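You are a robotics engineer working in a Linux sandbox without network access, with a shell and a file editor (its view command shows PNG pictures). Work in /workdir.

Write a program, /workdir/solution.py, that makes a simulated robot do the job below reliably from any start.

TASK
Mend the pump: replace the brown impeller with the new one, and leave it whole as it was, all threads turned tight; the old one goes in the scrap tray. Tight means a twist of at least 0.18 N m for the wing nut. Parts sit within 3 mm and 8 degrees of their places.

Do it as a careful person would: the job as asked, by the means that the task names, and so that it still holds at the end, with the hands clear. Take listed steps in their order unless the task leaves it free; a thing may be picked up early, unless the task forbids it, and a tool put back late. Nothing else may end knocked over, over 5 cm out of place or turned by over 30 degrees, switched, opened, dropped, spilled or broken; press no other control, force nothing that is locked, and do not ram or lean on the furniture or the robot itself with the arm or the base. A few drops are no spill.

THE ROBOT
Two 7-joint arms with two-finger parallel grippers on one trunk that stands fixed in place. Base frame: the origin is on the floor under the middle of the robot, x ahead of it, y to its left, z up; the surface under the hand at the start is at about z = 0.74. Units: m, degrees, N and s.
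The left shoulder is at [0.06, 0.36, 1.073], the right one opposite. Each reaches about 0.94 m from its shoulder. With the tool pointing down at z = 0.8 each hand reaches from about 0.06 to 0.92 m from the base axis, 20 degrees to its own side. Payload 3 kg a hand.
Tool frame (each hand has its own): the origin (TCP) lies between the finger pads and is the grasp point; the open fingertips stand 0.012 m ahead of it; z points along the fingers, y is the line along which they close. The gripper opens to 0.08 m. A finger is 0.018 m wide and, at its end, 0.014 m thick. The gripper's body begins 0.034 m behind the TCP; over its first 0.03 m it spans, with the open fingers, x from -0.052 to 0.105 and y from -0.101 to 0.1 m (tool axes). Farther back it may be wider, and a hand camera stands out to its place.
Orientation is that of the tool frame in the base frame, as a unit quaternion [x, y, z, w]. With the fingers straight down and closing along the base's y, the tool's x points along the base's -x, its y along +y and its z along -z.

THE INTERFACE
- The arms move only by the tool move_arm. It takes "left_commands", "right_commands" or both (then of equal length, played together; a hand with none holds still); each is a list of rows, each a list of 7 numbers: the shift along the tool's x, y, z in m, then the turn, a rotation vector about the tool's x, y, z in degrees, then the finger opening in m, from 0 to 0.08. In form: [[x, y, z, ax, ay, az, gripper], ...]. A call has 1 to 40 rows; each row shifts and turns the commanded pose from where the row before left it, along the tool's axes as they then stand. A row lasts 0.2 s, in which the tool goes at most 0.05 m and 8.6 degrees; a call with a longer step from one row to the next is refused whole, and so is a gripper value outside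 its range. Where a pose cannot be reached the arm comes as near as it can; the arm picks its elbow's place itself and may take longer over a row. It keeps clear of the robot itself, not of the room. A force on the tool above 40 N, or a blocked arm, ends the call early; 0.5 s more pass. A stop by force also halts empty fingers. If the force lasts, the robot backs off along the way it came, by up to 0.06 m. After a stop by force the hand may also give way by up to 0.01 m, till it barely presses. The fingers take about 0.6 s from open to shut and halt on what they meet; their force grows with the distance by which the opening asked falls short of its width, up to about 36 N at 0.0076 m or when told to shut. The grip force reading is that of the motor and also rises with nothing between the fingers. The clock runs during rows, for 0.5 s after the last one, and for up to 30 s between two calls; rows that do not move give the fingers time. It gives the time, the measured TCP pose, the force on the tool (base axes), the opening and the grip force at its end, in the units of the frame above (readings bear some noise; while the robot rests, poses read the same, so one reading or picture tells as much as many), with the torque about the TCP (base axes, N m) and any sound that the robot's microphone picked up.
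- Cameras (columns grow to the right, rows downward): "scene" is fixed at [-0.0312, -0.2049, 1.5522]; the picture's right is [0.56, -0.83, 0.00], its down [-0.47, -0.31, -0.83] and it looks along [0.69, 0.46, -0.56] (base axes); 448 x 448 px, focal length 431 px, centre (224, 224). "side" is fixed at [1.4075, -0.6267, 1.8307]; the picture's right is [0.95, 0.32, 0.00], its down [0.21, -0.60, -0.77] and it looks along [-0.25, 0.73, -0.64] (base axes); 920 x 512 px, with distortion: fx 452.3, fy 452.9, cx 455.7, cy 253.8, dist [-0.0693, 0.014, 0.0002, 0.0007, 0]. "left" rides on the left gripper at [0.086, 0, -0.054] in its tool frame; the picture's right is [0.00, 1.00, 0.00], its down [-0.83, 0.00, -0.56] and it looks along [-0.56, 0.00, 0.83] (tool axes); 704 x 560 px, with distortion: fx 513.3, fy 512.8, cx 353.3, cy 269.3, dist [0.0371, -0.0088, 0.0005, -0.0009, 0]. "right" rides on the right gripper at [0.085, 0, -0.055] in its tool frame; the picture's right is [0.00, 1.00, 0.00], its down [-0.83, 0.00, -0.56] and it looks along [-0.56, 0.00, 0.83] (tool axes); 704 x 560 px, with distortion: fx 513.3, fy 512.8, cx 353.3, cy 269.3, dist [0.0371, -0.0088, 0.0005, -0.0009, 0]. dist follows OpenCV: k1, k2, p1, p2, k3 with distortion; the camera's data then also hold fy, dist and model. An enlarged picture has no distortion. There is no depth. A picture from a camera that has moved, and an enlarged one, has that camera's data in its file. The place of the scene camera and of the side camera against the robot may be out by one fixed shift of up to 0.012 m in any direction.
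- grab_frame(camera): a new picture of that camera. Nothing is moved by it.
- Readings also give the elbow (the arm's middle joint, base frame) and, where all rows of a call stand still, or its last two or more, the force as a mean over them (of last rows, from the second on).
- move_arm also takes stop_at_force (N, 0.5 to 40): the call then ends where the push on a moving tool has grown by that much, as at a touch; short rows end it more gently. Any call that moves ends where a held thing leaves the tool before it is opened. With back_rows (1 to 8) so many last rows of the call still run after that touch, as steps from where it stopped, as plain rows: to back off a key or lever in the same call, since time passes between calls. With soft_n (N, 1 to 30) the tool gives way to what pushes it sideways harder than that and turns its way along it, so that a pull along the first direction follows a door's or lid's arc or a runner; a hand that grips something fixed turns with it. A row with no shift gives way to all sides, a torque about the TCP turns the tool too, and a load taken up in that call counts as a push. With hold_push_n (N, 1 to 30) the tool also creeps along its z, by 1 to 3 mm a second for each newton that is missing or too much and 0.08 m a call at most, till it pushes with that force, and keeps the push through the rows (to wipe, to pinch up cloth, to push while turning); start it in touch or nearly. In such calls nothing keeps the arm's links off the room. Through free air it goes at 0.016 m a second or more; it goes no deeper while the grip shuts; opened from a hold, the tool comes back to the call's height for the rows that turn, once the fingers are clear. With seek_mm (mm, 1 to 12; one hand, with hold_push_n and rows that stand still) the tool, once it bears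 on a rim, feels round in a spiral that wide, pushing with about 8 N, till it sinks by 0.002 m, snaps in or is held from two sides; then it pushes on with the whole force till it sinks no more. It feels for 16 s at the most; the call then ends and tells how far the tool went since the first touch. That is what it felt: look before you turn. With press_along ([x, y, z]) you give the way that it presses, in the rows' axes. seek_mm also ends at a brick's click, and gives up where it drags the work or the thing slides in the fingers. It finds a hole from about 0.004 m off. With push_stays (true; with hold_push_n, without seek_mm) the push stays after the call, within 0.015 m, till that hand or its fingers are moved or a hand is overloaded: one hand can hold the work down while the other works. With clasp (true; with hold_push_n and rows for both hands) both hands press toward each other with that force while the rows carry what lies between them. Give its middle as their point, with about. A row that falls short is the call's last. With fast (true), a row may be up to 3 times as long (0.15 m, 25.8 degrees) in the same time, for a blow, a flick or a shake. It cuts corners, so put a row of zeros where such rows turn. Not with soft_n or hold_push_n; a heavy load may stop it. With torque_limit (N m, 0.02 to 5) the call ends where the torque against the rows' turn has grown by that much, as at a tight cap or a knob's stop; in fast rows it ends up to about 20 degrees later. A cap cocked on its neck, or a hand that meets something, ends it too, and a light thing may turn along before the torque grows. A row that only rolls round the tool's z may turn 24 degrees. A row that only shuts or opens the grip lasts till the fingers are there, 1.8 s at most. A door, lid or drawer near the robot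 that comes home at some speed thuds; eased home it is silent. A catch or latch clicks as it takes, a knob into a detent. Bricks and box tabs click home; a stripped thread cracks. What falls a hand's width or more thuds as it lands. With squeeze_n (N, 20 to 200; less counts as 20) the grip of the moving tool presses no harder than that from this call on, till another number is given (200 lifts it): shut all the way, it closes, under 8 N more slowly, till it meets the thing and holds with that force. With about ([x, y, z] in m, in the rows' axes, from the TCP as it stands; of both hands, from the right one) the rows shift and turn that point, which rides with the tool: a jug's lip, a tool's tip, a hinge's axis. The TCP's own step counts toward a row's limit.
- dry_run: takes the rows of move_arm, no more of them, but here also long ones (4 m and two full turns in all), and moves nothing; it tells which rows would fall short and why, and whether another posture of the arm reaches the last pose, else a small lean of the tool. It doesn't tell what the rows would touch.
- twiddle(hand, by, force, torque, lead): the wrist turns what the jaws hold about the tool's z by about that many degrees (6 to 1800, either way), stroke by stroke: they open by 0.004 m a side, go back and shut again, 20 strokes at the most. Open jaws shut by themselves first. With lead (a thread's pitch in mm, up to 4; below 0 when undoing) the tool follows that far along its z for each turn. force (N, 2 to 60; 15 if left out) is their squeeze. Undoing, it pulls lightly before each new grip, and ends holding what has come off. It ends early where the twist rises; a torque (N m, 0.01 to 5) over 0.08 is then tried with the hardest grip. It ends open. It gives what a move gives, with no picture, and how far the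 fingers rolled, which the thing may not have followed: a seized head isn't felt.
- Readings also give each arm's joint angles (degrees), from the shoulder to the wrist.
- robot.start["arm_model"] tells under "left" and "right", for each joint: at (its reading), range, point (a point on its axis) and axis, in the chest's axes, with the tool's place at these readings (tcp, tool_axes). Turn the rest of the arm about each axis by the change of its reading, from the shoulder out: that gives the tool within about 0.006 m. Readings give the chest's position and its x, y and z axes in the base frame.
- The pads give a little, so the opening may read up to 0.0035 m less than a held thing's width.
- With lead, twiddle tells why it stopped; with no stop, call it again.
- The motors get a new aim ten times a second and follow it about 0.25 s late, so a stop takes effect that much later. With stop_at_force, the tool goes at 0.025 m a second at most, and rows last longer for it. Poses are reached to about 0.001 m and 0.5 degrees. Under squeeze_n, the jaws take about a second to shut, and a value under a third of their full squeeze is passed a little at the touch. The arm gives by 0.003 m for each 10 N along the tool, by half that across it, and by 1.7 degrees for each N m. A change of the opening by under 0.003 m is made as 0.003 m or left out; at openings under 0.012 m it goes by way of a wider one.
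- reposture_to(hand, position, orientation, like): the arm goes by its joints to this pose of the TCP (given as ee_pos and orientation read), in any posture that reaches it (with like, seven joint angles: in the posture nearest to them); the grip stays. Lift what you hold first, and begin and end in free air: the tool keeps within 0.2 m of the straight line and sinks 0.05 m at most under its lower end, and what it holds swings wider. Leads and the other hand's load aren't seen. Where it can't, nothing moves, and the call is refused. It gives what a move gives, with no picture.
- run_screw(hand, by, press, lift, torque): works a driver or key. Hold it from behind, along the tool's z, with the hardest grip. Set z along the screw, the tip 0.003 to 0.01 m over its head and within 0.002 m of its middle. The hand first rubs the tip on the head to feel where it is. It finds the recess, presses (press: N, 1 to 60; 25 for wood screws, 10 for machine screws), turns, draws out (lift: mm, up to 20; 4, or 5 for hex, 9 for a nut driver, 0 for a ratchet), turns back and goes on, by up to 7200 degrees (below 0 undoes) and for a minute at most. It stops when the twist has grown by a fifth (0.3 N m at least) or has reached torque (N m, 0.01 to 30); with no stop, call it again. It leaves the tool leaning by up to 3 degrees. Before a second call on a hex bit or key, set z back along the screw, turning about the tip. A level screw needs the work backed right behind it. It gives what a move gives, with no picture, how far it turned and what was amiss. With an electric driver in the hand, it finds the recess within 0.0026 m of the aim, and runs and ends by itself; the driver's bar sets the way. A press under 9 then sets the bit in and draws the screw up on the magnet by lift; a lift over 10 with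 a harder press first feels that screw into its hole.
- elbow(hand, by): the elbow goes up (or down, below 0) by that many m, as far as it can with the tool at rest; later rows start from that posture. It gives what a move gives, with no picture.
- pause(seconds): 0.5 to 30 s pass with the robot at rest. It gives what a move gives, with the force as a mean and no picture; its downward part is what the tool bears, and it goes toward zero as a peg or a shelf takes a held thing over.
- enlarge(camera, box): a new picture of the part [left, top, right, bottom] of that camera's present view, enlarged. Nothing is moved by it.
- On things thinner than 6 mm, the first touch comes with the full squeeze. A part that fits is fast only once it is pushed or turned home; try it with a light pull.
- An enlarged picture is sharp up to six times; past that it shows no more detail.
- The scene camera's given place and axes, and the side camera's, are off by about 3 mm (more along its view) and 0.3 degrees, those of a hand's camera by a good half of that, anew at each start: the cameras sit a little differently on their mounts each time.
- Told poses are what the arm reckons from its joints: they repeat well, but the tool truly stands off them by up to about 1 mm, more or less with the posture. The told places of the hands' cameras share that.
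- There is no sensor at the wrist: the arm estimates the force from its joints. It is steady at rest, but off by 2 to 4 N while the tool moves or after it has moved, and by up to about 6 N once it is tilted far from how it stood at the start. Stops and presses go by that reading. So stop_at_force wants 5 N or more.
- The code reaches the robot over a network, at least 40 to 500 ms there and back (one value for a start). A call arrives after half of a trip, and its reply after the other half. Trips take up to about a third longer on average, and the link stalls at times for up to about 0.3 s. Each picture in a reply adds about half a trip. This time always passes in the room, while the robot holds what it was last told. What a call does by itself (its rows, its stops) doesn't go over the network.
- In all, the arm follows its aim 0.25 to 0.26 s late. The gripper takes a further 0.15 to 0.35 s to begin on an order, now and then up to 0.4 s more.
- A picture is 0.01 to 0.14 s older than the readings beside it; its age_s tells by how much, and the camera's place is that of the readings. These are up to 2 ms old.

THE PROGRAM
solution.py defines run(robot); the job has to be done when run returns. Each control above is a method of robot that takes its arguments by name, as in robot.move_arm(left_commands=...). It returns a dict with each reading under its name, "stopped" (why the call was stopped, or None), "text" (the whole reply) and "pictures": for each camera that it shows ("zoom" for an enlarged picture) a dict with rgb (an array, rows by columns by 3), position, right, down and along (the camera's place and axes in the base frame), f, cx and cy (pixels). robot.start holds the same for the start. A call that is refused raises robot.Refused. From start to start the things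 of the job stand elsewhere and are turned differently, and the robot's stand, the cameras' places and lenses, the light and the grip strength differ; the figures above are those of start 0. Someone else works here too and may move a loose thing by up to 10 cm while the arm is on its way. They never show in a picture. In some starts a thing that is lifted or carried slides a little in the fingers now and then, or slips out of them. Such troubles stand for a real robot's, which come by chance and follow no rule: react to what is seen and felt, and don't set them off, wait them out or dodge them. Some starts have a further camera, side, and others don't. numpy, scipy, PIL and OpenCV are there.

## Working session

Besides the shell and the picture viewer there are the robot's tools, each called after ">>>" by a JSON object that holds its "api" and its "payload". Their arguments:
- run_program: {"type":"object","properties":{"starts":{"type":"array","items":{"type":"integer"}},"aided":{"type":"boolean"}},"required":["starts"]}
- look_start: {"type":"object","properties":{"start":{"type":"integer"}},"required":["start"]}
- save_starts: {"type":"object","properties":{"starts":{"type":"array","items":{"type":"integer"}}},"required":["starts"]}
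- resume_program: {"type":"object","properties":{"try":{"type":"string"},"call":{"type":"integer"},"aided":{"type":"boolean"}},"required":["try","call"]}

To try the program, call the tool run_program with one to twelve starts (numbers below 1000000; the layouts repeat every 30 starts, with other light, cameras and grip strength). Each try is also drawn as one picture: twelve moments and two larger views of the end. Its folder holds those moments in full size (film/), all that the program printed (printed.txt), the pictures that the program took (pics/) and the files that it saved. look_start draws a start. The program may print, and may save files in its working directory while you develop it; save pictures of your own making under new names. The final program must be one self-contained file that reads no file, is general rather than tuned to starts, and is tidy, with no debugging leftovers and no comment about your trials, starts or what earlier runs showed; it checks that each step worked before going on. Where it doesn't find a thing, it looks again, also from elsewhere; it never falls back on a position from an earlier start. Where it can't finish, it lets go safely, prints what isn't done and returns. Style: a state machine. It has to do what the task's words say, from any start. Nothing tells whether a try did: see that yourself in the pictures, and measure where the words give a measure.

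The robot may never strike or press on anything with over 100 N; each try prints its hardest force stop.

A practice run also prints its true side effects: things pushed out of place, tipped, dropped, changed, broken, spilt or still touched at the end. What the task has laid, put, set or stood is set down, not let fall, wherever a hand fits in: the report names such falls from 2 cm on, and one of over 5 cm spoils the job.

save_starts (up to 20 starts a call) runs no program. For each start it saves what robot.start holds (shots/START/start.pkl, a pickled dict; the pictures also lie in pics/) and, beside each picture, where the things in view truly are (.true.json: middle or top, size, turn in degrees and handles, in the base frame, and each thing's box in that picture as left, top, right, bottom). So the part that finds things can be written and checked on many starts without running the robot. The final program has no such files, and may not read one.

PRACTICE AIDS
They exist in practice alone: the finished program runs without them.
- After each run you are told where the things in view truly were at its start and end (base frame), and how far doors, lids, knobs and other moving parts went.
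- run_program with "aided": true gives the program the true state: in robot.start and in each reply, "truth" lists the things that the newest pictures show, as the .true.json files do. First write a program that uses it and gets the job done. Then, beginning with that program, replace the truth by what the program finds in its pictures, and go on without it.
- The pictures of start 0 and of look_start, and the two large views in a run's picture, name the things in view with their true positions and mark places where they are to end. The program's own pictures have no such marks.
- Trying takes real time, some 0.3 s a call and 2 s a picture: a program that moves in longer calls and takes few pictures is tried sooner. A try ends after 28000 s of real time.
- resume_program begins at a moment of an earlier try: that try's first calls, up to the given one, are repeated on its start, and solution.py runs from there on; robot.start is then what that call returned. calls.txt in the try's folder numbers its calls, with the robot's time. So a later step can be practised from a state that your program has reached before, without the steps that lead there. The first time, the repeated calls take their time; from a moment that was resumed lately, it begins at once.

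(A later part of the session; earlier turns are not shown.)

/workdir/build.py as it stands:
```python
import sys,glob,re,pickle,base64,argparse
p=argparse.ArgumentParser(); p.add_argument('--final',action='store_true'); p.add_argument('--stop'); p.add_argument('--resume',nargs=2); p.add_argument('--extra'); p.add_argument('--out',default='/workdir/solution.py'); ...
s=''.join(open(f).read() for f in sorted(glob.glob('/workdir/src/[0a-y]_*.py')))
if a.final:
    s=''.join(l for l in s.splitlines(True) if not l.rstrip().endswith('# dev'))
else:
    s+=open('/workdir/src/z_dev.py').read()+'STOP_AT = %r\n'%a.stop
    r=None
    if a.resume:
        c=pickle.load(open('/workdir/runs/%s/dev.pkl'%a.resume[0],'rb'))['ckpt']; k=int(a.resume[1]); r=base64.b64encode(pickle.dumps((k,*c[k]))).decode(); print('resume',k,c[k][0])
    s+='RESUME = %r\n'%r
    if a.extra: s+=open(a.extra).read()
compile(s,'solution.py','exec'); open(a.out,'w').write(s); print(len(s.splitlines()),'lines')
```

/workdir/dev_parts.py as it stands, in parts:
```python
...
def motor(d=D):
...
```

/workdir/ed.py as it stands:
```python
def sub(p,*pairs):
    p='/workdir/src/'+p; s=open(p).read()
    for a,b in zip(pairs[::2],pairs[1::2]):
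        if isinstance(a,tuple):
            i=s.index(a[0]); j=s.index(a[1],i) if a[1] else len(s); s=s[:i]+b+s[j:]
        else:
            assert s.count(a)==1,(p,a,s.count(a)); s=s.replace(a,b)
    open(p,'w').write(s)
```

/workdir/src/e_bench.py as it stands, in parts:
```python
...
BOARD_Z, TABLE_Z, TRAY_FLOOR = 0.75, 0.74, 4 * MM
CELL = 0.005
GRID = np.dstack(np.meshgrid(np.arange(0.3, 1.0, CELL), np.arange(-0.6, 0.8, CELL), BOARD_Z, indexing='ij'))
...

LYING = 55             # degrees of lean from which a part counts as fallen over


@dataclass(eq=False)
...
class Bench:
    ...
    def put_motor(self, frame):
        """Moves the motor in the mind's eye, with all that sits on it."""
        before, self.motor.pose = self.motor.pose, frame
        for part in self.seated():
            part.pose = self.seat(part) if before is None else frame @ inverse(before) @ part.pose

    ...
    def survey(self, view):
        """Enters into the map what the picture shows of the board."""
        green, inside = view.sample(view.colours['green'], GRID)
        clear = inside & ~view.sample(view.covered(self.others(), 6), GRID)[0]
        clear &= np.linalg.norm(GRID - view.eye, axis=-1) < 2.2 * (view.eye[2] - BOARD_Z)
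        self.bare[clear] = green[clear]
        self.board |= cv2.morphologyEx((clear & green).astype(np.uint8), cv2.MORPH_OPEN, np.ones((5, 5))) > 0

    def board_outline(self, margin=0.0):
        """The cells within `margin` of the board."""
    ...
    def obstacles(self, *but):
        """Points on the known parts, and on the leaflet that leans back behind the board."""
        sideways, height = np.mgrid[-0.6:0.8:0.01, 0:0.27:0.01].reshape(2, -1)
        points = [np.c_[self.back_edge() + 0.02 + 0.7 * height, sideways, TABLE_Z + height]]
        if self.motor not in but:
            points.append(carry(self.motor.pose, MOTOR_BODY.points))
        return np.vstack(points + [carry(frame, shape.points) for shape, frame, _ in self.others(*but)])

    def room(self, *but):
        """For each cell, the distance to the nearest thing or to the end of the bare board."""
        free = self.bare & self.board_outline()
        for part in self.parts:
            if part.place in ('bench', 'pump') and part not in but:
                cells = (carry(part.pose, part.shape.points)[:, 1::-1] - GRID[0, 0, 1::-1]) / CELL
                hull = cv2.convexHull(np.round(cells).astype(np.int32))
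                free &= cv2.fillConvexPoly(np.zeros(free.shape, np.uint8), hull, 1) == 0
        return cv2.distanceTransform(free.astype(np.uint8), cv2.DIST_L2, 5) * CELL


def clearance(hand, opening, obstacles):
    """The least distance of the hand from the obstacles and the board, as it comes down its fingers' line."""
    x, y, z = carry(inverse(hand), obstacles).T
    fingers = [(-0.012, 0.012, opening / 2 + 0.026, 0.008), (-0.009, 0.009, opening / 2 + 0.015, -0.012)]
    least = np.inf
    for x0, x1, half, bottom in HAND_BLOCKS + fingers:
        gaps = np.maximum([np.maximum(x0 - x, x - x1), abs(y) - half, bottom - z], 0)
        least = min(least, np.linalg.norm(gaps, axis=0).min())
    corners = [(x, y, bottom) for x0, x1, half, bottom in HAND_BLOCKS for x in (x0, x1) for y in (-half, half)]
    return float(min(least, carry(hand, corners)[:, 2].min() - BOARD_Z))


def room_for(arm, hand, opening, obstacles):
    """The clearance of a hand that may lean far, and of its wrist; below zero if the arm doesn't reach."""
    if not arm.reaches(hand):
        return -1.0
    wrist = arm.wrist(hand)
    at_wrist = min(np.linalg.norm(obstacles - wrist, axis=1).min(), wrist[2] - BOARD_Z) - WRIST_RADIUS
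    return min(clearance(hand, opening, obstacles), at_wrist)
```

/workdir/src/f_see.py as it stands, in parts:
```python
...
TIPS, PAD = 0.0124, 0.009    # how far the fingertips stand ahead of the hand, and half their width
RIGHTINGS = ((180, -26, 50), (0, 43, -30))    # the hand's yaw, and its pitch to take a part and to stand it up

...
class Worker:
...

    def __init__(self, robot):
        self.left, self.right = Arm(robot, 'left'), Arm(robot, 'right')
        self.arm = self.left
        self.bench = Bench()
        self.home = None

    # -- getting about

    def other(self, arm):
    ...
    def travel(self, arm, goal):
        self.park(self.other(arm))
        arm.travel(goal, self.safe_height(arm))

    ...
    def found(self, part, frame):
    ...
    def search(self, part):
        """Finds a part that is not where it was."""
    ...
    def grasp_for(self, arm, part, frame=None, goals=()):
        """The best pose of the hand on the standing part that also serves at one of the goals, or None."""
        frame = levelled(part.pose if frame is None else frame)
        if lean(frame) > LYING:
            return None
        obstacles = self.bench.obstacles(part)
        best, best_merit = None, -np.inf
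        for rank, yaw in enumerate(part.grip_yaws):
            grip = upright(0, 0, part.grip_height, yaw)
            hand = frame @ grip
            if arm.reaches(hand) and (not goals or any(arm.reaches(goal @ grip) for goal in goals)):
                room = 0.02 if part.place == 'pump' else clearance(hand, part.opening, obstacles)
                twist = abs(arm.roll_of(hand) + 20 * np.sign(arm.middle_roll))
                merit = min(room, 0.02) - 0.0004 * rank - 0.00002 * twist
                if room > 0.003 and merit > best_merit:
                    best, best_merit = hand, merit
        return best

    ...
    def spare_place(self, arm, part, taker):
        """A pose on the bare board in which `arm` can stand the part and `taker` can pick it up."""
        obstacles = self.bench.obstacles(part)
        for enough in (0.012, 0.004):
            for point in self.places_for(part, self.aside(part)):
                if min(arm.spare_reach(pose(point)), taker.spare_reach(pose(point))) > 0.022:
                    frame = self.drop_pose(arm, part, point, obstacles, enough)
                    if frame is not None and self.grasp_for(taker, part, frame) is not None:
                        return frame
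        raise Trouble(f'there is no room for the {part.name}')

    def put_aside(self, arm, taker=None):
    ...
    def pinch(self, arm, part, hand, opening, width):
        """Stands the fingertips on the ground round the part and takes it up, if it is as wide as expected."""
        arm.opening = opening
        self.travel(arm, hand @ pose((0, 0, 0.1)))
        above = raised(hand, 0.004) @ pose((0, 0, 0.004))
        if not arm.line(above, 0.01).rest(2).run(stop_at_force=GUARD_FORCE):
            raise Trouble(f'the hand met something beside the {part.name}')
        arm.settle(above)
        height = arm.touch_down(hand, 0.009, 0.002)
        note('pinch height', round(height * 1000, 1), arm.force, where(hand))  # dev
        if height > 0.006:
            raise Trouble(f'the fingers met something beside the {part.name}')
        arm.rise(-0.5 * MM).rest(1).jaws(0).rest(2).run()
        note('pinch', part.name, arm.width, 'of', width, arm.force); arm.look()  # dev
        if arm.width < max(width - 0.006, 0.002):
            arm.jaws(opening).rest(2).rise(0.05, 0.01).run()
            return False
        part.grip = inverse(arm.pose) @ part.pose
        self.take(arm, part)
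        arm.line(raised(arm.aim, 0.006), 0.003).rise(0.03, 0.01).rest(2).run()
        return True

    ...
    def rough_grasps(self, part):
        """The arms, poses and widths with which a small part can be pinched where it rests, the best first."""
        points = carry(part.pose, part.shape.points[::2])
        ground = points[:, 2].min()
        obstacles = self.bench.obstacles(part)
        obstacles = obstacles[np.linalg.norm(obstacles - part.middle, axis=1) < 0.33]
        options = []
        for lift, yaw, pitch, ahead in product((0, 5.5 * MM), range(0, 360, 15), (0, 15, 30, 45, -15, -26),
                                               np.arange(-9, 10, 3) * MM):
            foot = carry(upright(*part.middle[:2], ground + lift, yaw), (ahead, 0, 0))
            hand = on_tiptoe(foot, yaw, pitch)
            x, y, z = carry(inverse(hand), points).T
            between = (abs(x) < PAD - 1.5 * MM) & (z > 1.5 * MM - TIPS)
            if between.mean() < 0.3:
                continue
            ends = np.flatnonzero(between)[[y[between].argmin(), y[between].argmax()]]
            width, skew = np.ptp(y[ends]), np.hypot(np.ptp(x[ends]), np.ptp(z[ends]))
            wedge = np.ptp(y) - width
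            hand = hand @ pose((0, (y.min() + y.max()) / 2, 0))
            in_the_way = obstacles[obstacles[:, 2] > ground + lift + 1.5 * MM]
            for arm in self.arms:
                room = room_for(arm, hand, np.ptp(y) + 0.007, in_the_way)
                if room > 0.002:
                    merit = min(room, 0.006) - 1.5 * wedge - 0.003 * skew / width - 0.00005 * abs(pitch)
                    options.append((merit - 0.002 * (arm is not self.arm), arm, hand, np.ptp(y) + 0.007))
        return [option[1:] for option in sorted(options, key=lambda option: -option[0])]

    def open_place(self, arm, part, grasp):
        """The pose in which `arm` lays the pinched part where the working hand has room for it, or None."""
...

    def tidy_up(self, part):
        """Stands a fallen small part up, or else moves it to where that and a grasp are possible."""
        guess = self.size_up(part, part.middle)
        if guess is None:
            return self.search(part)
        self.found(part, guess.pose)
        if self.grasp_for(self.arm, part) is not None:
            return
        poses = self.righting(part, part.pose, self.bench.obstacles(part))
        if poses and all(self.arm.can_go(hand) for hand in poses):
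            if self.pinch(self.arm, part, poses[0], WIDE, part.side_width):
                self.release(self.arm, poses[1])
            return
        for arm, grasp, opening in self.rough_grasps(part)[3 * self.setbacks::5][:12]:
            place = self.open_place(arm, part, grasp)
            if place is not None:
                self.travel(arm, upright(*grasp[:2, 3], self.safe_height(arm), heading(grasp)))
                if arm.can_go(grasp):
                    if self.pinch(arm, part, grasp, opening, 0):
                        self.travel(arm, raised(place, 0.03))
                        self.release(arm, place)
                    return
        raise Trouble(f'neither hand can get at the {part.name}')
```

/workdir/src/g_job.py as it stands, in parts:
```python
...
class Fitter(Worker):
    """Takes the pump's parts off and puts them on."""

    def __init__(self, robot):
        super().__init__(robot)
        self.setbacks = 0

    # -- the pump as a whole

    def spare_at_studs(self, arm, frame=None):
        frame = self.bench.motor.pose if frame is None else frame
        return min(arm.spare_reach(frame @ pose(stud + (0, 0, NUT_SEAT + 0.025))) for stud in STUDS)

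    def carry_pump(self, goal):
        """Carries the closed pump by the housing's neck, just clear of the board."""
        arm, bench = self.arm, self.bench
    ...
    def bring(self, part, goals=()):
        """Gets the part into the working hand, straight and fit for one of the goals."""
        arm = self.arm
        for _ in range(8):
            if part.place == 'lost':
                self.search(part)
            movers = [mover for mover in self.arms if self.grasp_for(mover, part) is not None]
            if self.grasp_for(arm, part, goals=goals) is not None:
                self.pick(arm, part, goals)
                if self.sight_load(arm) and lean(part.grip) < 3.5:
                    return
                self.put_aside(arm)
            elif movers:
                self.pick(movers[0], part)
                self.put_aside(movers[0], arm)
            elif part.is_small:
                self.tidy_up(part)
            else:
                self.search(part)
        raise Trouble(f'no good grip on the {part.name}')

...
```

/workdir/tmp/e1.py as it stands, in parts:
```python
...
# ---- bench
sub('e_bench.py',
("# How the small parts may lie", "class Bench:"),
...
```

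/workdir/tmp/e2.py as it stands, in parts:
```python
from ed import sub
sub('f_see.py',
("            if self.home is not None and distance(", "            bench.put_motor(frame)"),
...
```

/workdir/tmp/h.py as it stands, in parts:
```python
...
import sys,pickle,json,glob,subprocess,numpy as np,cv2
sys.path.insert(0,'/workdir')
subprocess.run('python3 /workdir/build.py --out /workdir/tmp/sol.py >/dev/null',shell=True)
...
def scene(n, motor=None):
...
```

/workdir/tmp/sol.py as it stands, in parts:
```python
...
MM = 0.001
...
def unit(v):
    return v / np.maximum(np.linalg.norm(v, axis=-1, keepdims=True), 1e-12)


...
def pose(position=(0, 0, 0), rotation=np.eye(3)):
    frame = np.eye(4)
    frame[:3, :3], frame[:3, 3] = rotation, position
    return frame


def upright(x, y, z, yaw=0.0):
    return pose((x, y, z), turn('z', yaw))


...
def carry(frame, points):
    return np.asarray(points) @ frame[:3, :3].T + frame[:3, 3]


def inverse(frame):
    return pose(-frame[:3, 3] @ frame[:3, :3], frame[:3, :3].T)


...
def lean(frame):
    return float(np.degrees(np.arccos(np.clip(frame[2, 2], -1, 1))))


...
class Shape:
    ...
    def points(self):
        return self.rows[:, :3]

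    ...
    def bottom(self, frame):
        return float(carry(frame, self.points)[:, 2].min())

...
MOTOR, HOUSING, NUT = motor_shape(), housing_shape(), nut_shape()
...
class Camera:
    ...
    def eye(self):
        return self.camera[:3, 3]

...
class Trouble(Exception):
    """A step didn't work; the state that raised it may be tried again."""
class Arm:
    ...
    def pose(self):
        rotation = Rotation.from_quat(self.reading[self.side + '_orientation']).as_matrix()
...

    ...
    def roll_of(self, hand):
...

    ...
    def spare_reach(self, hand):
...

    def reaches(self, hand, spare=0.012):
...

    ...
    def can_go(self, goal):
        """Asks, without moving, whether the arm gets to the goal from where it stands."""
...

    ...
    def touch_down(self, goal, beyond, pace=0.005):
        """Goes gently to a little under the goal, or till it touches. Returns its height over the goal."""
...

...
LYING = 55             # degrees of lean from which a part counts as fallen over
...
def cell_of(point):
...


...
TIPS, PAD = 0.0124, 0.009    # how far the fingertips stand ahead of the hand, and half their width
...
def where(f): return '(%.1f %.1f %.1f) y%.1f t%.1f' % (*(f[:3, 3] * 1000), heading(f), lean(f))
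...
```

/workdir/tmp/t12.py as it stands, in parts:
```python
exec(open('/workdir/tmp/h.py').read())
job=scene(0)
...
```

```bash
cd /workdir && for s in 0 2 13; do grep -E "^ *[0-9]+ #[0-9]+ pump \(" runs/026_start$s/log.txt | tail -1; grep -h "size up wing" runs/026_start$s/log.txt | grep -E " 80[0-9]\.[0-9]\)" | tail -1; done
python3 - <<'EOF'
import sys; sys.path.insert(0,'/workdir')
from ed import sub
sub('e_bench.py',
"""        clear &= np.linalg.norm(GRID - view.eye, axis=-1) < 2.2 * (view.eye[2] - BOARD_Z)
        self.bare[clear] = green[clear]
""",
"""        slant = np.linalg.norm(GRID - view.eye, axis=-1) / (view.eye[2] - BOARD_Z)
        clear &= slant < np.where(green, 2.2, 1.4)    # at a slant, the board's sheen may hide its green
        self.bare[clear] = green[clear]
""",
("    def room(self, *but):","def clearance"),
'''    def room(self, part):
        """For each cell, the distance to the nearest other thing or to the end of the bare board."""
        overhang = 0.0 if part.is_small else 0.02
        free = (self.bare | ~self.board_outline(-0.01)) & self.board_outline(overhang)
        for other in self.parts:
            if other.place in ('bench', 'pump') and other is not part:
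                cells = (carry(other.pose, other.shape.points)[:, 1::-1] - GRID[0, 0, 1::-1]) / CELL
                hull = cv2.convexHull(np.round(cells).astype(np.int32))
                free &= cv2.fillConvexPoly(np.zeros(free.shape, np.uint8), hull, 1) == 0
        return cv2.distanceTransform(free.astype(np.uint8), cv2.DIST_L2, 5) * CELL


''',
"""    if not arm.reaches(hand):
        return -1.0
""","""    if not arm.reaches(hand, 0.02) or not arm.reaches(hand @ pose((0, 0, APPROACH)), 0.02):
        return -1.0
""",
"""LYING = 55             # degrees of lean from which a part counts as fallen over
""","""LYING = 55             # degrees of lean from which a part counts as fallen over
APPROACH = 0.09        # how far a leaning hand comes down its fingers' line
""")
sub('f_see.py',
"self.travel(arm, hand @ pose((0, 0, 0.1)))","self.travel(arm, hand @ pose((0, 0, APPROACH)))",
"""        raise Trouble(f'there is no room for the {part.name}')
""","""        self.bench.bare |= self.bench.board    # what was in the way may be gone: each place gets a new look
        raise Trouble(f'there is no room for the {part.name}')
""",
"""        for rank, yaw in enumerate(part.grip_yaws):
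            grip = upright(0, 0, part.grip_height, yaw)
""","""        for (rank, yaw), lift in product(enumerate(part.grip_yaws), (0, 2 * MM)):
            grip = upright(0, 0, part.grip_height + lift, yaw)
""",
"""                merit = min(room, 0.02) - 0.0004 * rank - 0.00002 * twist
                if room > 0.003 and merit > best_merit:
""","""                merit = min(room, 0.02) - 0.0004 * rank - 0.00002 * twist - 2 * lift
                if room > 0.003 - 0.5 * lift and merit > best_merit:
""")
EOF
cat > tmp/t13.py <<'EOF'
exec(open('/workdir/tmp/h.py').read())
import re
for n in (0,2,13):
    L=open(f'/workdir/runs/026_start{n}/log.txt').read().split('\n')
    last=None; seen=set()
    for l in L:
        m=re.search(r'#\d+ pump \((\S+) (\S+) (\S+)\) y(\S+)',l)
        if m: last=[float(x) for x in m.groups()]
        m=re.search(r'size up wing nut \d \((\S+) (\S+) (80\d\.\d)\) y(\S+) t0',l)
        if m:
            v=[float(x) for x in m.groups()]
            if (round(v[0]/4),round(v[1]/4)) in seen: continue
            seen.add((round(v[0]/4),round(v[1]/4)))
            job=scene(n); b=job.bench; b.put_motor(upright(last[0]*MM,last[1]*MM,BOARD_Z,last[3]))
            nut=b.nuts[1]; nut.pose=upright(v[0]*MM,v[1]*MM,v[2]*MM,v[3]); nut.place='bench'
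            print(n,where(inverse(b.motor.pose)@nut.pose), job.grasp_for(job.arm,nut) is not None)
            ob=b.obstacles(nut)
            for yaw in (0,180):
                print('  ',[round(clearance(nut.pose@upright(0,0,0.025+lift,yaw)@pose((dx,0,0)),0.014,ob)*1000,1) for lift in (0,.002) for dx in (-.005,0,.005)])
EOF
python3 tmp/t13.py
```

```text
  139 #77 pump (561.8 160.5 749.3) y-121.0 t0.7 s0.74 o0.00 n260 v23
  711 #396 size up wing nut 2 (554.1 197.9 806.7) y0.2 t0.3 s0.79 o0.00 n374 v127
  180 #93 pump (754.4 142.8 749.9) y-87.6 t0.0 s0.83 o0.00 n265 v28
  547 #280 size up wing nut 2 (722.7 174.8 807.0) y33.7 t0.4 s0.79 o0.00 n374 v82
  832 #455 pump (751.2 92.9 749.9) y-67.1 t0.1 s0.79 o0.00 n370 v119
  881 #482 size up wing nut 2 (716.3 120.7 807.2) y53.5 t0.5 s0.72 o0.00 n345 v133
0 (-28.0 -25.9 56.7) y121.1 t0.0 False
   [0.0, 0.0, 0.0, 0.0, 0.0, 0.0]
   [0.0, 0.0, 0.0, 0.0, 0.0, 0.0]
0 (-28.1 -25.9 56.8) y121.2 t0.0 False
   [0.0, 0.0, 0.0, 0.0, 0.0, 0.0]
   [0.0, 0.0, 0.0, 0.0, 0.0, 0.0]
2 (-33.4 -30.1 56.8) y121.4 t0.0 False
   [0.0, 0.0, 0.0, 0.0, 0.0, 0.0]
   [0.0, 0.0, 0.0, 0.0, 0.0, 0.0]
13 (-39.1 -21.4 57.3) y120.5 t0.0 False
   [0.0, 0.0, 0.0, 0.0, 0.0, 0.0]
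   [0.0, 0.0, 0.0, 0.0, 0.0, 0.0]
```

```bash
cd /workdir && python3 - <<'EOF'
import sys; sys.path.insert(0,'/workdir')
from ed import sub
sub('f_see.py',
"""        for (rank, yaw), lift in product(enumerate(part.grip_yaws), (0, 2 * MM)):
            grip = upright(0, 0, part.grip_height + lift, yaw)
""","""        for rank, yaw in enumerate(part.grip_yaws):
            grip = upright(0, 0, part.grip_height, yaw)
""",
"""                merit = min(room, 0.02) - 0.0004 * rank - 0.00002 * twist - 2 * lift
                if room > 0.003 - 0.5 * lift and merit > best_merit:
""","""                merit = min(room, 0.02) - 0.0004 * rank - 0.00002 * twist
                if room > 0.003 and merit > best_merit:
""",
"""        for lift, yaw, pitch, ahead in product((0, 5.5 * MM), range(0, 360, 15), (0, 15, 30, 45, -15, -26),
                                               np.arange(-9, 10, 3) * MM):
""","""        lifts = (0, 5.5 * MM) if lean(part.pose) > LYING else (0, 5.5 * MM, 13 * MM)
        for lift, yaw, pitch, ahead in product(lifts, range(0, 360, 15), (0, 15, 30, 45, -15, -26),
                                               np.arange(-9, 10, 3) * MM):
""",
"            if between.mean() < 0.3:\n","            if between.mean() < 0.22:\n",
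"""        height = arm.touch_down(hand, 0.009, 0.002)
""","""        on_ground = carry(hand, (0, 0, -TIPS))[2] < part.shape.bottom(part.pose) + 0.0125
        height = arm.touch_down(hand, 0.009 * on_ground, 0.002)
""",
'''"""Stands the fingertips on the ground round the part and takes it up, if it is as wide as expected."""''',
'''"""Lowers the fingertips round the part and takes it up, if it is as wide as expected."""''',
)
EOF
cat >> tmp/t13.py <<'EOF'
            import time; t=time.time(); R=job.rough_grasps(nut); print('  rough',len(R),round(time.time()-t,1))
            for arm,g,o in R[::5][:4]:
                p=job.open_place(arm,nut,g)
                print('    ',arm.side,where(inverse(nut.pose)@g),round(o*1000,1),None if p is None else where(p), 'tips',round((carry(g,(0,0,-TIPS))[2]-nut.pose[2,3])*1000,1))
EOF
python3 tmp/t13.py
```

```text
0 (-28.0 -25.9 56.7) y121.1 t0.0 False
   [0.0, 0.0, 0.0, 0.0, 0.0, 0.0]
   [0.0, 0.0, 0.0, 0.0, 0.0, 0.0]
  rough 0 0.9
0 (-28.1 -25.9 56.8) y121.2 t0.0 False
   [0.0, 0.0, 0.0, 0.0, 0.0, 0.0]
   [0.0, 0.0, 0.0, 0.0, 0.0, 0.0]
  rough 0 0.9
2 (-33.4 -30.1 56.8) y121.4 t0.0 False
   [0.0, 0.0, 0.0, 0.0, 0.0, 0.0]
   [0.0, 0.0, 0.0, 0.0, 0.0, 0.0]
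  rough 0 0.7
13 (-39.1 -21.4 57.3) y120.5 t0.0 False
   [0.0, 0.0, 0.0, 0.0, 0.0, 0.0]
   [0.0, 0.0, 0.0, 0.0, 0.0, 0.0]
  rough 0 0.7
```

```bash
cd /workdir && cat > tmp/t14.py <<'EOF'
exec(open('/workdir/tmp/h.py').read())
for n,rel in ((0,(-28.0,-25.9,56.7,121.1)),(2,(-33.4,-30.1,56.8,121.4)),(13,(-39.1,-21.4,57.3,120.5))):
    job=scene(n); b=job.bench
    nut=b.nuts[1]; nut.pose=b.motor.pose@upright(rel[0]*MM,rel[1]*MM,rel[2]*MM,rel[3]); nut.place='bench'
    ob=b.obstacles(nut); pts=carry(nut.pose,NUT.points[::2])
    print(n)
    for h in (0.025,0.027):
      for yaw in (90,270):
        r=[]
        for dx in (-.006,-.003,0,.003,.006):
            hand=nut.pose@upright(0,0,h,yaw)@pose((dx,0,0))
            x,y,z=carry(inverse(hand),pts).T
            between=(abs(x)<PAD-1.5*MM)&(z>1.5*MM-TIPS)
            r.append((round(clearance(hand,0.036,ob[ob[:,2]>nut.pose[2,3]+0.0145])*1000,1),round(float(between.mean()),2)))
        print(h,yaw,r, round(job.arm.spare_reach(hand),3), round(job.arm.roll_of(hand)))
EOF
python3 tmp/t14.py
```

```text
0
0.025 90 [(0.0, 0.16), (0.0, 0.16), (0.3, 0.16), (2.8, 0.16), (5.0, 0.16)] 0.283 153
0.025 270 [(5.0, 0.16), (2.8, 0.16), (0.3, 0.16), (0.0, 0.16), (0.0, 0.16)] 0.28 -26
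0.027 90 [(0.0, 0.12), (0.0, 0.12), (0.3, 0.12), (2.8, 0.12), (5.2, 0.12)] 0.283 153
0.027 270 [(5.2, 0.12), (2.8, 0.12), (0.3, 0.12), (0.0, 0.12), (0.0, 0.12)] 0.28 -26
2
0.025 90 [(1.1, 0.16), (3.2, 0.16), (5.8, 0.16), (8.5, 0.16), (11.4, 0.16)] 0.072 -175
0.025 270 [(8.6, 0.16), (8.5, 0.16), (5.8, 0.16), (3.2, 0.16), (1.1, 0.16)] 0.063 5
0.027 90 [(1.1, 0.12), (3.2, 0.12), (5.8, 0.12), (8.5, 0.12), (11.4, 0.12)] 0.073 -175
0.027 270 [(10.6, 0.12), (8.5, 0.12), (5.8, 0.12), (3.2, 0.12), (1.1, 0.12)] 0.063 5
13
0.025 90 [(1.5, 0.16), (4.0, 0.16), (6.4, 0.16), (9.1, 0.16), (12.0, 0.16)] 0.069 -153
0.025 270 [(9.0, 0.16), (9.0, 0.16), (6.4, 0.16), (4.0, 0.16), (1.5, 0.16)] 0.058 28
0.027 90 [(1.5, 0.12), (4.5, 0.12), (7.5, 0.12), (10.0, 0.12), (12.7, 0.12)] 0.069 -153
0.027 270 [(11.0, 0.12), (10.0, 0.12), (7.5, 0.12), (4.5, 0.12), (1.5, 0.12)] 0.058 28
```

```bash
cd /workdir && python3 - <<'EOF'
import sys; sys.path.insert(0,'/workdir')
from ed import sub
sub('f_see.py',
"""        lifts = (0, 5.5 * MM) if lean(part.pose) > LYING else (0, 5.5 * MM, 13 * MM)
        for lift, yaw, pitch, ahead in product(lifts, range(0, 360, 15), (0, 15, 30, 45, -15, -26),
                                               np.arange(-9, 10, 3) * MM):
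""","""        lifts = ON_THE_GROUND if lean(part.pose) > LYING else (*ON_THE_GROUND, BY_THE_TOP)
        for (lift, share), yaw, pitch, ahead in product(lifts, range(0, 360, 15), (0, 15, 30, 45, -15, -26),
                                                        np.arange(-9, 10, 3) * MM):
""",
"            if between.mean() < 0.22:\n","            if between.mean() < share:\n",
"""RIGHTINGS =""","""# The fingertips' height over a part's underside, and the least share of the part that is between them.
ON_THE_GROUND, BY_THE_TOP = ((0, 0.3), (5.5 * MM, 0.3)), (13 * MM, 0.14)
RIGHTINGS =""",
"""    def tidy_up(self, part):
        \"\"\"Stands a fallen small part up, or else moves it to where that and a grasp are possible.\"\"\"
""","""    def tidy_up(self, part, here=True):
        \"\"\"Stands a fallen small part up `here`, or else moves it to where that and a grasp are possible.\"\"\"
""",
"        if poses and all(self.arm.can_go(hand) for hand in poses):\n","        if here and poses and all(self.arm.can_go(hand) for hand in poses):\n",
"""        self.home = None

    # -- getting about""","""        self.home = None
        self.setbacks = 0

    # -- getting about""")
sub('g_job.py',
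"""    def __init__(self, robot):
        super().__init__(robot)
        self.setbacks = 0

    # -- the pump as a whole""","""    # -- the pump as a whole""",
"""        for _ in range(8):
            if part.place == 'lost':
                self.search(part)
            movers""","""        for attempt in range(8):
            if part.place == 'lost':
                self.search(part)
            movers""",
"""            elif part.is_small:
                self.tidy_up(part)
""","""            elif part.is_small:
                self.tidy_up(part, here=attempt > 0 or self.setbacks % 3 != 2)
""")
EOF
python3 tmp/t13.py | grep -v '\[0.0'
cat > tmp/t15.py <<'EOF'
exec(open('/workdir/tmp/h.py').read())
rng=np.random.default_rng(1)
class Q:
    def __init__(s,v): s.v=v
for n in range(20):
  out=[]
  for trial in range(3):
    job=scene(n); b=job.bench; arm=job.arm
    if b.new.pose is None: b.new.pose=upright(*b.motor.pose[:2,3]+(0,-0.15),BOARD_Z); b.new.place='bench'
    if job.spare_at_studs(arm)<0.02:
        inward=np.r_[unit(arm.shoulder[:2]-b.motor.pose[:2,3]),0]; b.put_motor(pose(inward*(0.028-job.spare_at_studs(arm)))@b.motor.pose)
    try:
        for nut in b.nuts:
            nut.place='hand'; nut.grip=inverse(upright(0,0,0.025)); f=job.spare_place(arm,nut,arm); job.found(nut,f)
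        if trial:
            for _ in range(100):
                a=rng.uniform(0,6.28); p=b.new.pose[:3,3]+0.1*np.array([np.cos(a),np.sin(a),0])
                if b.room(b.new)[cell_of(p)]>0.03: b.new.pose=upright(*p); break
        h=b.housing; h.place='hand'; h.grip=inverse(upright(0,0,0.054,90)); f=job.spare_place(arm,h,arm)
        out.append('%s room %.3f'%((f[:2,3]*1000).round(),b.room(h)[cell_of(f[:3,3])]))
    except Trouble as e: out.append(str(e))
  print(n,arm.side,(b.motor.pose[:2,3]*1000).round(),out)
EOF
timeout 550 python3 tmp/t15.py
```

```text
0 (-28.0 -25.9 56.7) y121.1 t0.0 False
  rough 4 0.8
     left (0.0 6.0 25.4) y-90.1 t0.0 36.4 (495.5 -16.1 775.4) y-40.8 t0.0 tips 13.0
0 (-28.1 -25.9 56.8) y121.2 t0.0 False
  rough 4 0.8
     left (0.0 6.0 25.4) y-90.2 t0.0 36.4 (495.5 -16.1 775.4) y-40.8 t0.0 tips 13.0
2 (-33.4 -30.1 56.8) y121.4 t0.0 False
  rough 6 0.6
     left (0.2 3.0 25.4) y-93.8 t0.0 36.4 (617.2 278.9 775.4) y21.9 t0.0 tips 13.0
     left (0.0 0.0 25.4) y-108.8 t0.0 35.7 (620.0 280.0 775.4) y6.9 t0.0 tips 13.0
13 (-39.1 -21.4 57.3) y120.5 t0.0 False
  rough 12 0.6
     left (-0.3 3.0 25.4) y-83.4 t0.0 36.4 (627.3 -51.2 775.4) y24.3 t0.0 tips 13.0
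     left (0.0 0.0 25.4) y-98.4 t0.0 36.4 (630.0 -50.0 775.4) y9.3 t0.0 tips 13.0
     left (0.0 0.0 25.4) y111.6 t0.0 35.3 (630.0 -50.0 775.4) y-140.7 t0.0 tips 13.0
0 left [566. 159.] ['[650. 330.] room 0.100', '[650. 330.] room 0.100', '[650. 330.] room 0.100']
1 left [754. 202.] ['[720. 390.] room 0.105', '[720. 390.] room 0.105', '[720. 390.] room 0.105']
2 left [755. 144.] ['[680. 320.] room 0.102', '[680. 320.] room 0.102', '[680. 320.] room 0.102']
3 right [659.  15.] ['[ 590. -170.] room 0.080', '[590. 190.] room 0.080', '[ 600. -160.] room 0.090']
4 left [528. 314.] ['[650. 460.] room 0.105', '[650. 460.] room 0.105', '[650. 460.] room 0.105']
5 left [745. 286.] ['[690. 470.] room 0.099', '[690. 470.] room 0.099', '[690. 470.] room 0.099']
6 left [718. 109.] ['[730. 300.] room 0.102', '[730. 300.] room 0.102', '[730. 300.] room 0.102']
7 left [622. 191.] ['[710. 360.] room 0.101', '[710. 360.] room 0.101', '[710. 360.] room 0.101']
8 left [755. 154.] ['[680. 330.] room 0.100', '[680. 330.] room 0.100', '[680. 330.] room 0.100']
9 left [654. 190.] ['[650. 380.] room 0.101', '[650. 380.] room 0.101', '[650. 380.] room 0.101']
10 left [726. 207.] ['[670. 390.] room 0.101', '[670. 390.] room 0.101', '[670. 390.] room 0.101']
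11 left [620. 141.] ['[600. 330.] room 0.099', '[600. 330.] room 0.099', '[600. 330.] room 0.099']
12 left [665. 132.] ['[630. 320.] room 0.097', '[630. 320.] room 0.097', '[630. 320.] room 0.097']
13 left [749.  95.] ['[660. 260.] room 0.090', '[680. 490.] room 0.101', '[660. 270.] room 0.090']
14 left [758. 235.] ['[710. 420.] room 0.105', '[710. 420.] room 0.105', '[710. 420.] room 0.105']
15 right [739. -94.] ['[620.  60.] room 0.095', '[620.  70.] room 0.095', '[620.  60.] room 0.095']
16 left [712. 336.] ['[660. 520.] room 0.113', '[660. 520.] room 0.113', '[660. 520.] room 0.113']
17 left [750. 188.] ['[750. 380.] room 0.100', '[750. 380.] room 0.100', '[750. 380.] room 0.100']
18 left [713. 240.] ['[710. 430.] room 0.100', '[710. 430.] room 0.100', '[710. 430.] room 0.100']
19 left [735. 262.] ['[700. 450.] room 0.113', '[700. 450.] room 0.113', '[700. 450.] room 0.113']
```

```bash
cd /workdir && for r in 027_start0 027_start4 027_start15; do ls -la --time-style=full-iso runs/$r | awk '{print $7,$9}' | sed -n 2,12p | tr '\n' ';'; echo; done; du -sh runs; df -h /workdir | tail -1; python3 build.py
```

```text
05:52:43.363716759 .;05:41:59.855685995 ..;00:00:00.000000000 calls.txt;05:52:24.323715848 dev.pkl;05:52:43.335716757 film;00:00:00.000000000 film.png;05:52:24.321406559 log.txt;05:51:57.982250660 pics;05:52:24.321406559 printed.txt;05:41:59.862604894 solution.py;
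06:20:50.507797415 .;05:41:59.855685995 ..;00:00:00.000000000 calls.txt;06:20:16.675795797 dev.pkl;06:20:50.431797411 film;00:00:00.000000000 film.png;06:20:16.663844370 log.txt;06:20:13.731191390 pics;06:20:16.663844370 printed.txt;05:41:59.700946133 solution.py;
06:26:11.227812747 .;05:41:59.855685995 ..;00:00:00.000000000 calls.txt;06:25:26.499810609 dev.pkl;06:26:11.135812743 film;00:00:00.000000000 film.png;06:25:26.487810608 log.txt;06:25:22.830099642 pics;06:25:26.487810608 printed.txt;05:41:59.246121335 solution.py;
2.8G	runs
/dev/vda        252G  4.3G   77G   6% /
2282 lines
```

>>> {"api": "run_program", "payload": {"starts": [0,1,2,3,5,6], "aided": true}}

```text
start 0: the program ran to its end; ended at 1254 s after 752 calls; force stops 0; side effects: none; picture: runs/028_start0/film.png
truly, at the start (base frame, m): drain pump motor middle [0.566, 0.159, 0.784], turned -121.0 degrees; impeller middle [0.572, 0.008, 0.762], turned 160.0 degrees; pump housing middle [0.566, 0.159, 0.832], turned -121.0 degrees; wing nut middle [0.609, 0.133, 0.817], turned -121.0 degrees; wing nut middle [0.562, 0.215, 0.817], turned -121.0 degrees; wing nut middle [0.515, 0.137, 0.817], turned -121.0 degrees; scrap tray top [0.612, -0.132, 0.754], turned -91.0 degrees; scrap tray middle [0.612, -0.132, 0.761], turned -91.0 degrees; green parts board middle [0.575, 0.159, 0.745], turned -91.0 degrees; drain pump leaflet middle [0.878, 0.205, 0.873], turned -90.0 degrees
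truly, at the end (base frame, m): drain pump motor middle [0.568, 0.159, 0.784], turned -121.0 degrees; impeller middle [0.565, 0.161, 0.816], turned -121.0 degrees; pump housing middle [0.568, 0.159, 0.832], turned -121.0 degrees; wing nut middle [0.611, 0.134, 0.817], turned -143.0 degrees; wing nut middle [0.564, 0.216, 0.817], turned 155.0 degrees; wing nut middle [0.517, 0.137, 0.817], turned -91.0 degrees; brown impeller middle [0.613, -0.133, 0.766], turned -132.0 degrees; scrap tray top [0.612, -0.132, 0.754], turned -91.0 degrees
The pump is mended.

start 1: the program ran to its end; ended at 1162 s after 807 calls; force stops 0; side effects: none; picture: runs/028_start1/film.png
truly, at the start (base frame, m): drain pump motor middle [0.754, 0.202, 0.784], turned -103.0 degrees; impeller middle [0.734, -0.048, 0.762], turned 162.0 degrees; pump housing middle [0.754, 0.203, 0.832], turned -103.0 degrees; wing nut middle [0.803, 0.192, 0.817], turned -103.0 degrees; wing nut middle [0.732, 0.254, 0.817], turned -103.0 degrees; wing nut middle [0.712, 0.165, 0.817], turned -103.0 degrees; scrap tray top [0.736, -0.178, 0.754], turned -89.0 degrees; scrap tray middle [0.736, -0.178, 0.761], turned -89.0 degrees; green parts board middle [0.689, 0.111, 0.745], turned -89.0 degrees
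truly, at the end (base frame, m): drain pump motor middle [0.753, 0.204, 0.784], turned -101.0 degrees; impeller middle [0.734, -0.048, 0.762], turned 162.0 degrees; pump housing middle [0.714, 0.389, 0.78], turned -102.0 degrees; wing nut middle [0.591, 0.1, 0.76], turned 79.0 degrees; wing nut middle [0.67, 0.029, 0.76], turned 47.0 degrees; brown impeller middle [0.601, 0.021, 0.762], turned -175.0 degrees; scrap tray top [0.737, -0.177, 0.754], turned -89.0 degrees
scrap_old_impeller: the brown impeller slipped out of the fingers
scrap_old_impeller: the brown impeller is not in the tray
scrap_old_impeller: the brown impeller is not in the tray
scrap_old_impeller: the brown impeller is not in the tray
scrap_old_impeller: the brown impeller is not in the tray
scrap_old_impeller: the brown impeller is not in the tray
Not done: lay the brown impeller in the scrap tray; set the new impeller on the shaft; press the new impeller home; put the housing back; put the wing nuts back and turn them tight; put the pump back in its place; check the finished pump.

start 2: the program ran to its end; ended at 1695 s after 948 calls; force stops 0; side effects: none; picture: runs/028_start2/film.png
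truly, at the start (base frame, m): drain pump motor middle [0.803, 0.129, 0.784], turned -87.0 degrees; impeller middle [0.633, 0.01, 0.762], turned 178.0 degrees; pump housing middle [0.802, 0.129, 0.832], turned -87.0 degrees; wing nut middle [0.853, 0.132, 0.817], turned -87.0 degrees; wing nut middle [0.768, 0.173, 0.817], turned -87.0 degrees; wing nut middle [0.772, 0.082, 0.817], turned -87.0 degrees; scrap tray top [0.779, -0.144, 0.754], turned -90.0 degrees; scrap tray middle [0.779, -0.144, 0.761], turned -90.0 degrees; green parts board middle [0.739, 0.146, 0.745], turned -90.0 degrees
truly, at the end (base frame, m): drain pump motor middle [0.802, 0.131, 0.784], turned -87.0 degrees; impeller middle [0.799, 0.13, 0.816], turned 93.0 degrees; pump housing middle [0.803, 0.13, 0.832], turned -87.0 degrees; wing nut middle [0.852, 0.133, 0.817], turned -112.0 degrees; wing nut middle [0.768, 0.175, 0.817], turned 1.0 degrees; wing nut middle [0.772, 0.083, 0.817], turned -50.0 degrees; brown impeller middle [0.766, -0.133, 0.766], turned -47.0 degrees; scrap tray top [0.779, -0.144, 0.754], turned -90.0 degrees
The pump is mended.

start 3: the program ran to its end; ended at 1586 s after 899 calls; force stops 0; side effects: none; picture: runs/028_start3/film.png
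truly, at the start (base frame, m): drain pump motor middle [0.659, 0.015, 0.784], turned -128.0 degrees; impeller middle [0.681, -0.143, 0.762], turned -125.0 degrees; pump housing middle [0.659, 0.015, 0.832], turned -128.0 degrees; wing nut middle [0.698, -0.016, 0.817], turned -128.0 degrees; wing nut middle [0.662, 0.071, 0.817], turned -128.0 degrees; wing nut middle [0.605, -0.001, 0.817], turned -128.0 degrees; scrap tray top [0.724, -0.272, 0.754], turned -90.0 degrees; scrap tray middle [0.724, -0.272, 0.761], turned -90.0 degrees; green parts board middle [0.681, 0.018, 0.745], turned -90.0 degrees
truly, at the end (base frame, m): drain pump motor middle [0.658, 0.016, 0.784], turned -129.0 degrees; impeller middle [0.681, -0.143, 0.762], turned -125.0 degrees; pump housing middle [0.593, -0.18, 0.78], turned -116.0 degrees; wing nut middle [0.741, -0.17, 0.76], turned 121.0 degrees; wing nut middle [0.61, -0.289, 0.76], turned -8.0 degrees; wing nut middle [0.56, -0.29, 0.76], turned 172.0 degrees; brown impeller middle [0.781, -0.13, 0.762], turned 168.0 degrees; scrap tray top [0.726, -0.271, 0.754], turned -90.0 degrees
scrap_old_impeller: the brown impeller is not in the tray
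scrap_old_impeller: the brown impeller is not in the tray
scrap_old_impeller: the brown impeller is not in the tray
scrap_old_impeller: the brown impeller is not in the tray
scrap_old_impeller: the brown impeller is not in the tray
scrap_old_impeller: the brown impeller is not in the tray
Not done: lay the brown impeller in the scrap tray; set the new impeller on the shaft; press the new impeller home; put the housing back; put the wing nuts back and turn them tight; put the pump back in its place; check the finished pump.

start 5: the program ran to its end; ended at 1787 s after 820 calls; force stops 1, the hardest at 40 N; side effects: none; picture: runs/028_start5/film.png
truly, at the start (base frame, m): drain pump motor middle [0.745, 0.286, 0.784], turned -105.0 degrees; impeller middle [0.619, 0.08, 0.762], turned 97.0 degrees; pump housing middle [0.744, 0.286, 0.832], turned -105.0 degrees; wing nut middle [0.793, 0.273, 0.817], turned -105.0 degrees; wing nut middle [0.725, 0.339, 0.817], turned -105.0 degrees; wing nut middle [0.701, 0.251, 0.817], turned -105.0 degrees; scrap tray top [0.769, -0.053, 0.754], turned -92.0 degrees; scrap tray middle [0.769, -0.053, 0.761], turned -92.0 degrees; green parts board middle [0.739, 0.239, 0.745], turned -92.0 degrees
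truly, at the end (base frame, m): drain pump motor middle [0.749, 0.289, 0.784], turned -107.0 degrees; impeller middle [0.745, 0.291, 0.817], turned 163.0 degrees; pump housing middle [0.748, 0.29, 0.832], turned -107.0 degrees; wing nut middle [0.797, 0.275, 0.817], turned -129.0 degrees; wing nut middle [0.731, 0.343, 0.817], turned 169.0 degrees; wing nut middle [0.704, 0.255, 0.817], turned 109.0 degrees; brown impeller middle [0.77, -0.056, 0.766], turned 56.0 degrees; scrap tray top [0.77, -0.053, 0.754], turned -92.0 degrees
take_off_housing: the housing slipped out of the fingers
pull_old_impeller: the second hand cannot hold the motor down
fit_housing: the housing slipped out of the fingers
The pump is mended.

start 6: the program ran to its end; ended at 1280 s after 864 calls; force stops 0; side effects: none; picture: runs/028_start6/film.png
truly, at the start (base frame, m): drain pump motor middle [0.718, 0.109, 0.784], turned -72.0 degrees; impeller middle [0.614, -0.097, 0.762], turned -11.0 degrees; pump housing middle [0.718, 0.109, 0.832], turned -72.0 degrees; wing nut middle [0.766, 0.125, 0.817], turned -72.0 degrees; wing nut middle [0.673, 0.142, 0.817], turned -72.0 degrees; wing nut middle [0.702, 0.055, 0.817], turned -72.0 degrees; scrap tray top [0.729, -0.159, 0.754], turned 121.0 degrees; scrap tray middle [0.729, -0.159, 0.761], turned 121.0 degrees; green parts board middle [0.744, 0.089, 0.745], turned -89.0 degrees
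truly, at the end (base frame, m): drain pump motor middle [0.716, 0.112, 0.784], turned -69.0 degrees; impeller middle [0.614, -0.097, 0.762], turned -11.0 degrees; pump housing middle [0.702, 0.3, 0.78], turned -80.0 degrees; wing nut middle [0.64, 0.391, 0.76], turned -161.0 degrees; wing nut middle [0.621, -0.041, 0.76], turned 100.0 degrees; brown impeller middle [0.63, 0.019, 0.762], turned 3.0 degrees; scrap tray top [0.731, -0.158, 0.754], turned 121.0 degrees
scrap_old_impeller: the brown impeller is not in the tray
scrap_old_impeller: the brown impeller is not in the tray
scrap_old_impeller: the brown impeller is not in the tray
scrap_old_impeller: the brown impeller is not in the tray
scrap_old_impeller: the brown impeller is not in the tray
scrap_old_impeller: the brown impeller is not in the tray
Not done: lay the brown impeller in the scrap tray; set the new impeller on the shaft; press the new impeller home; put the housing back; put the wing nuts back and turn them tight; put the pump back in its place; check the finished pump.
```

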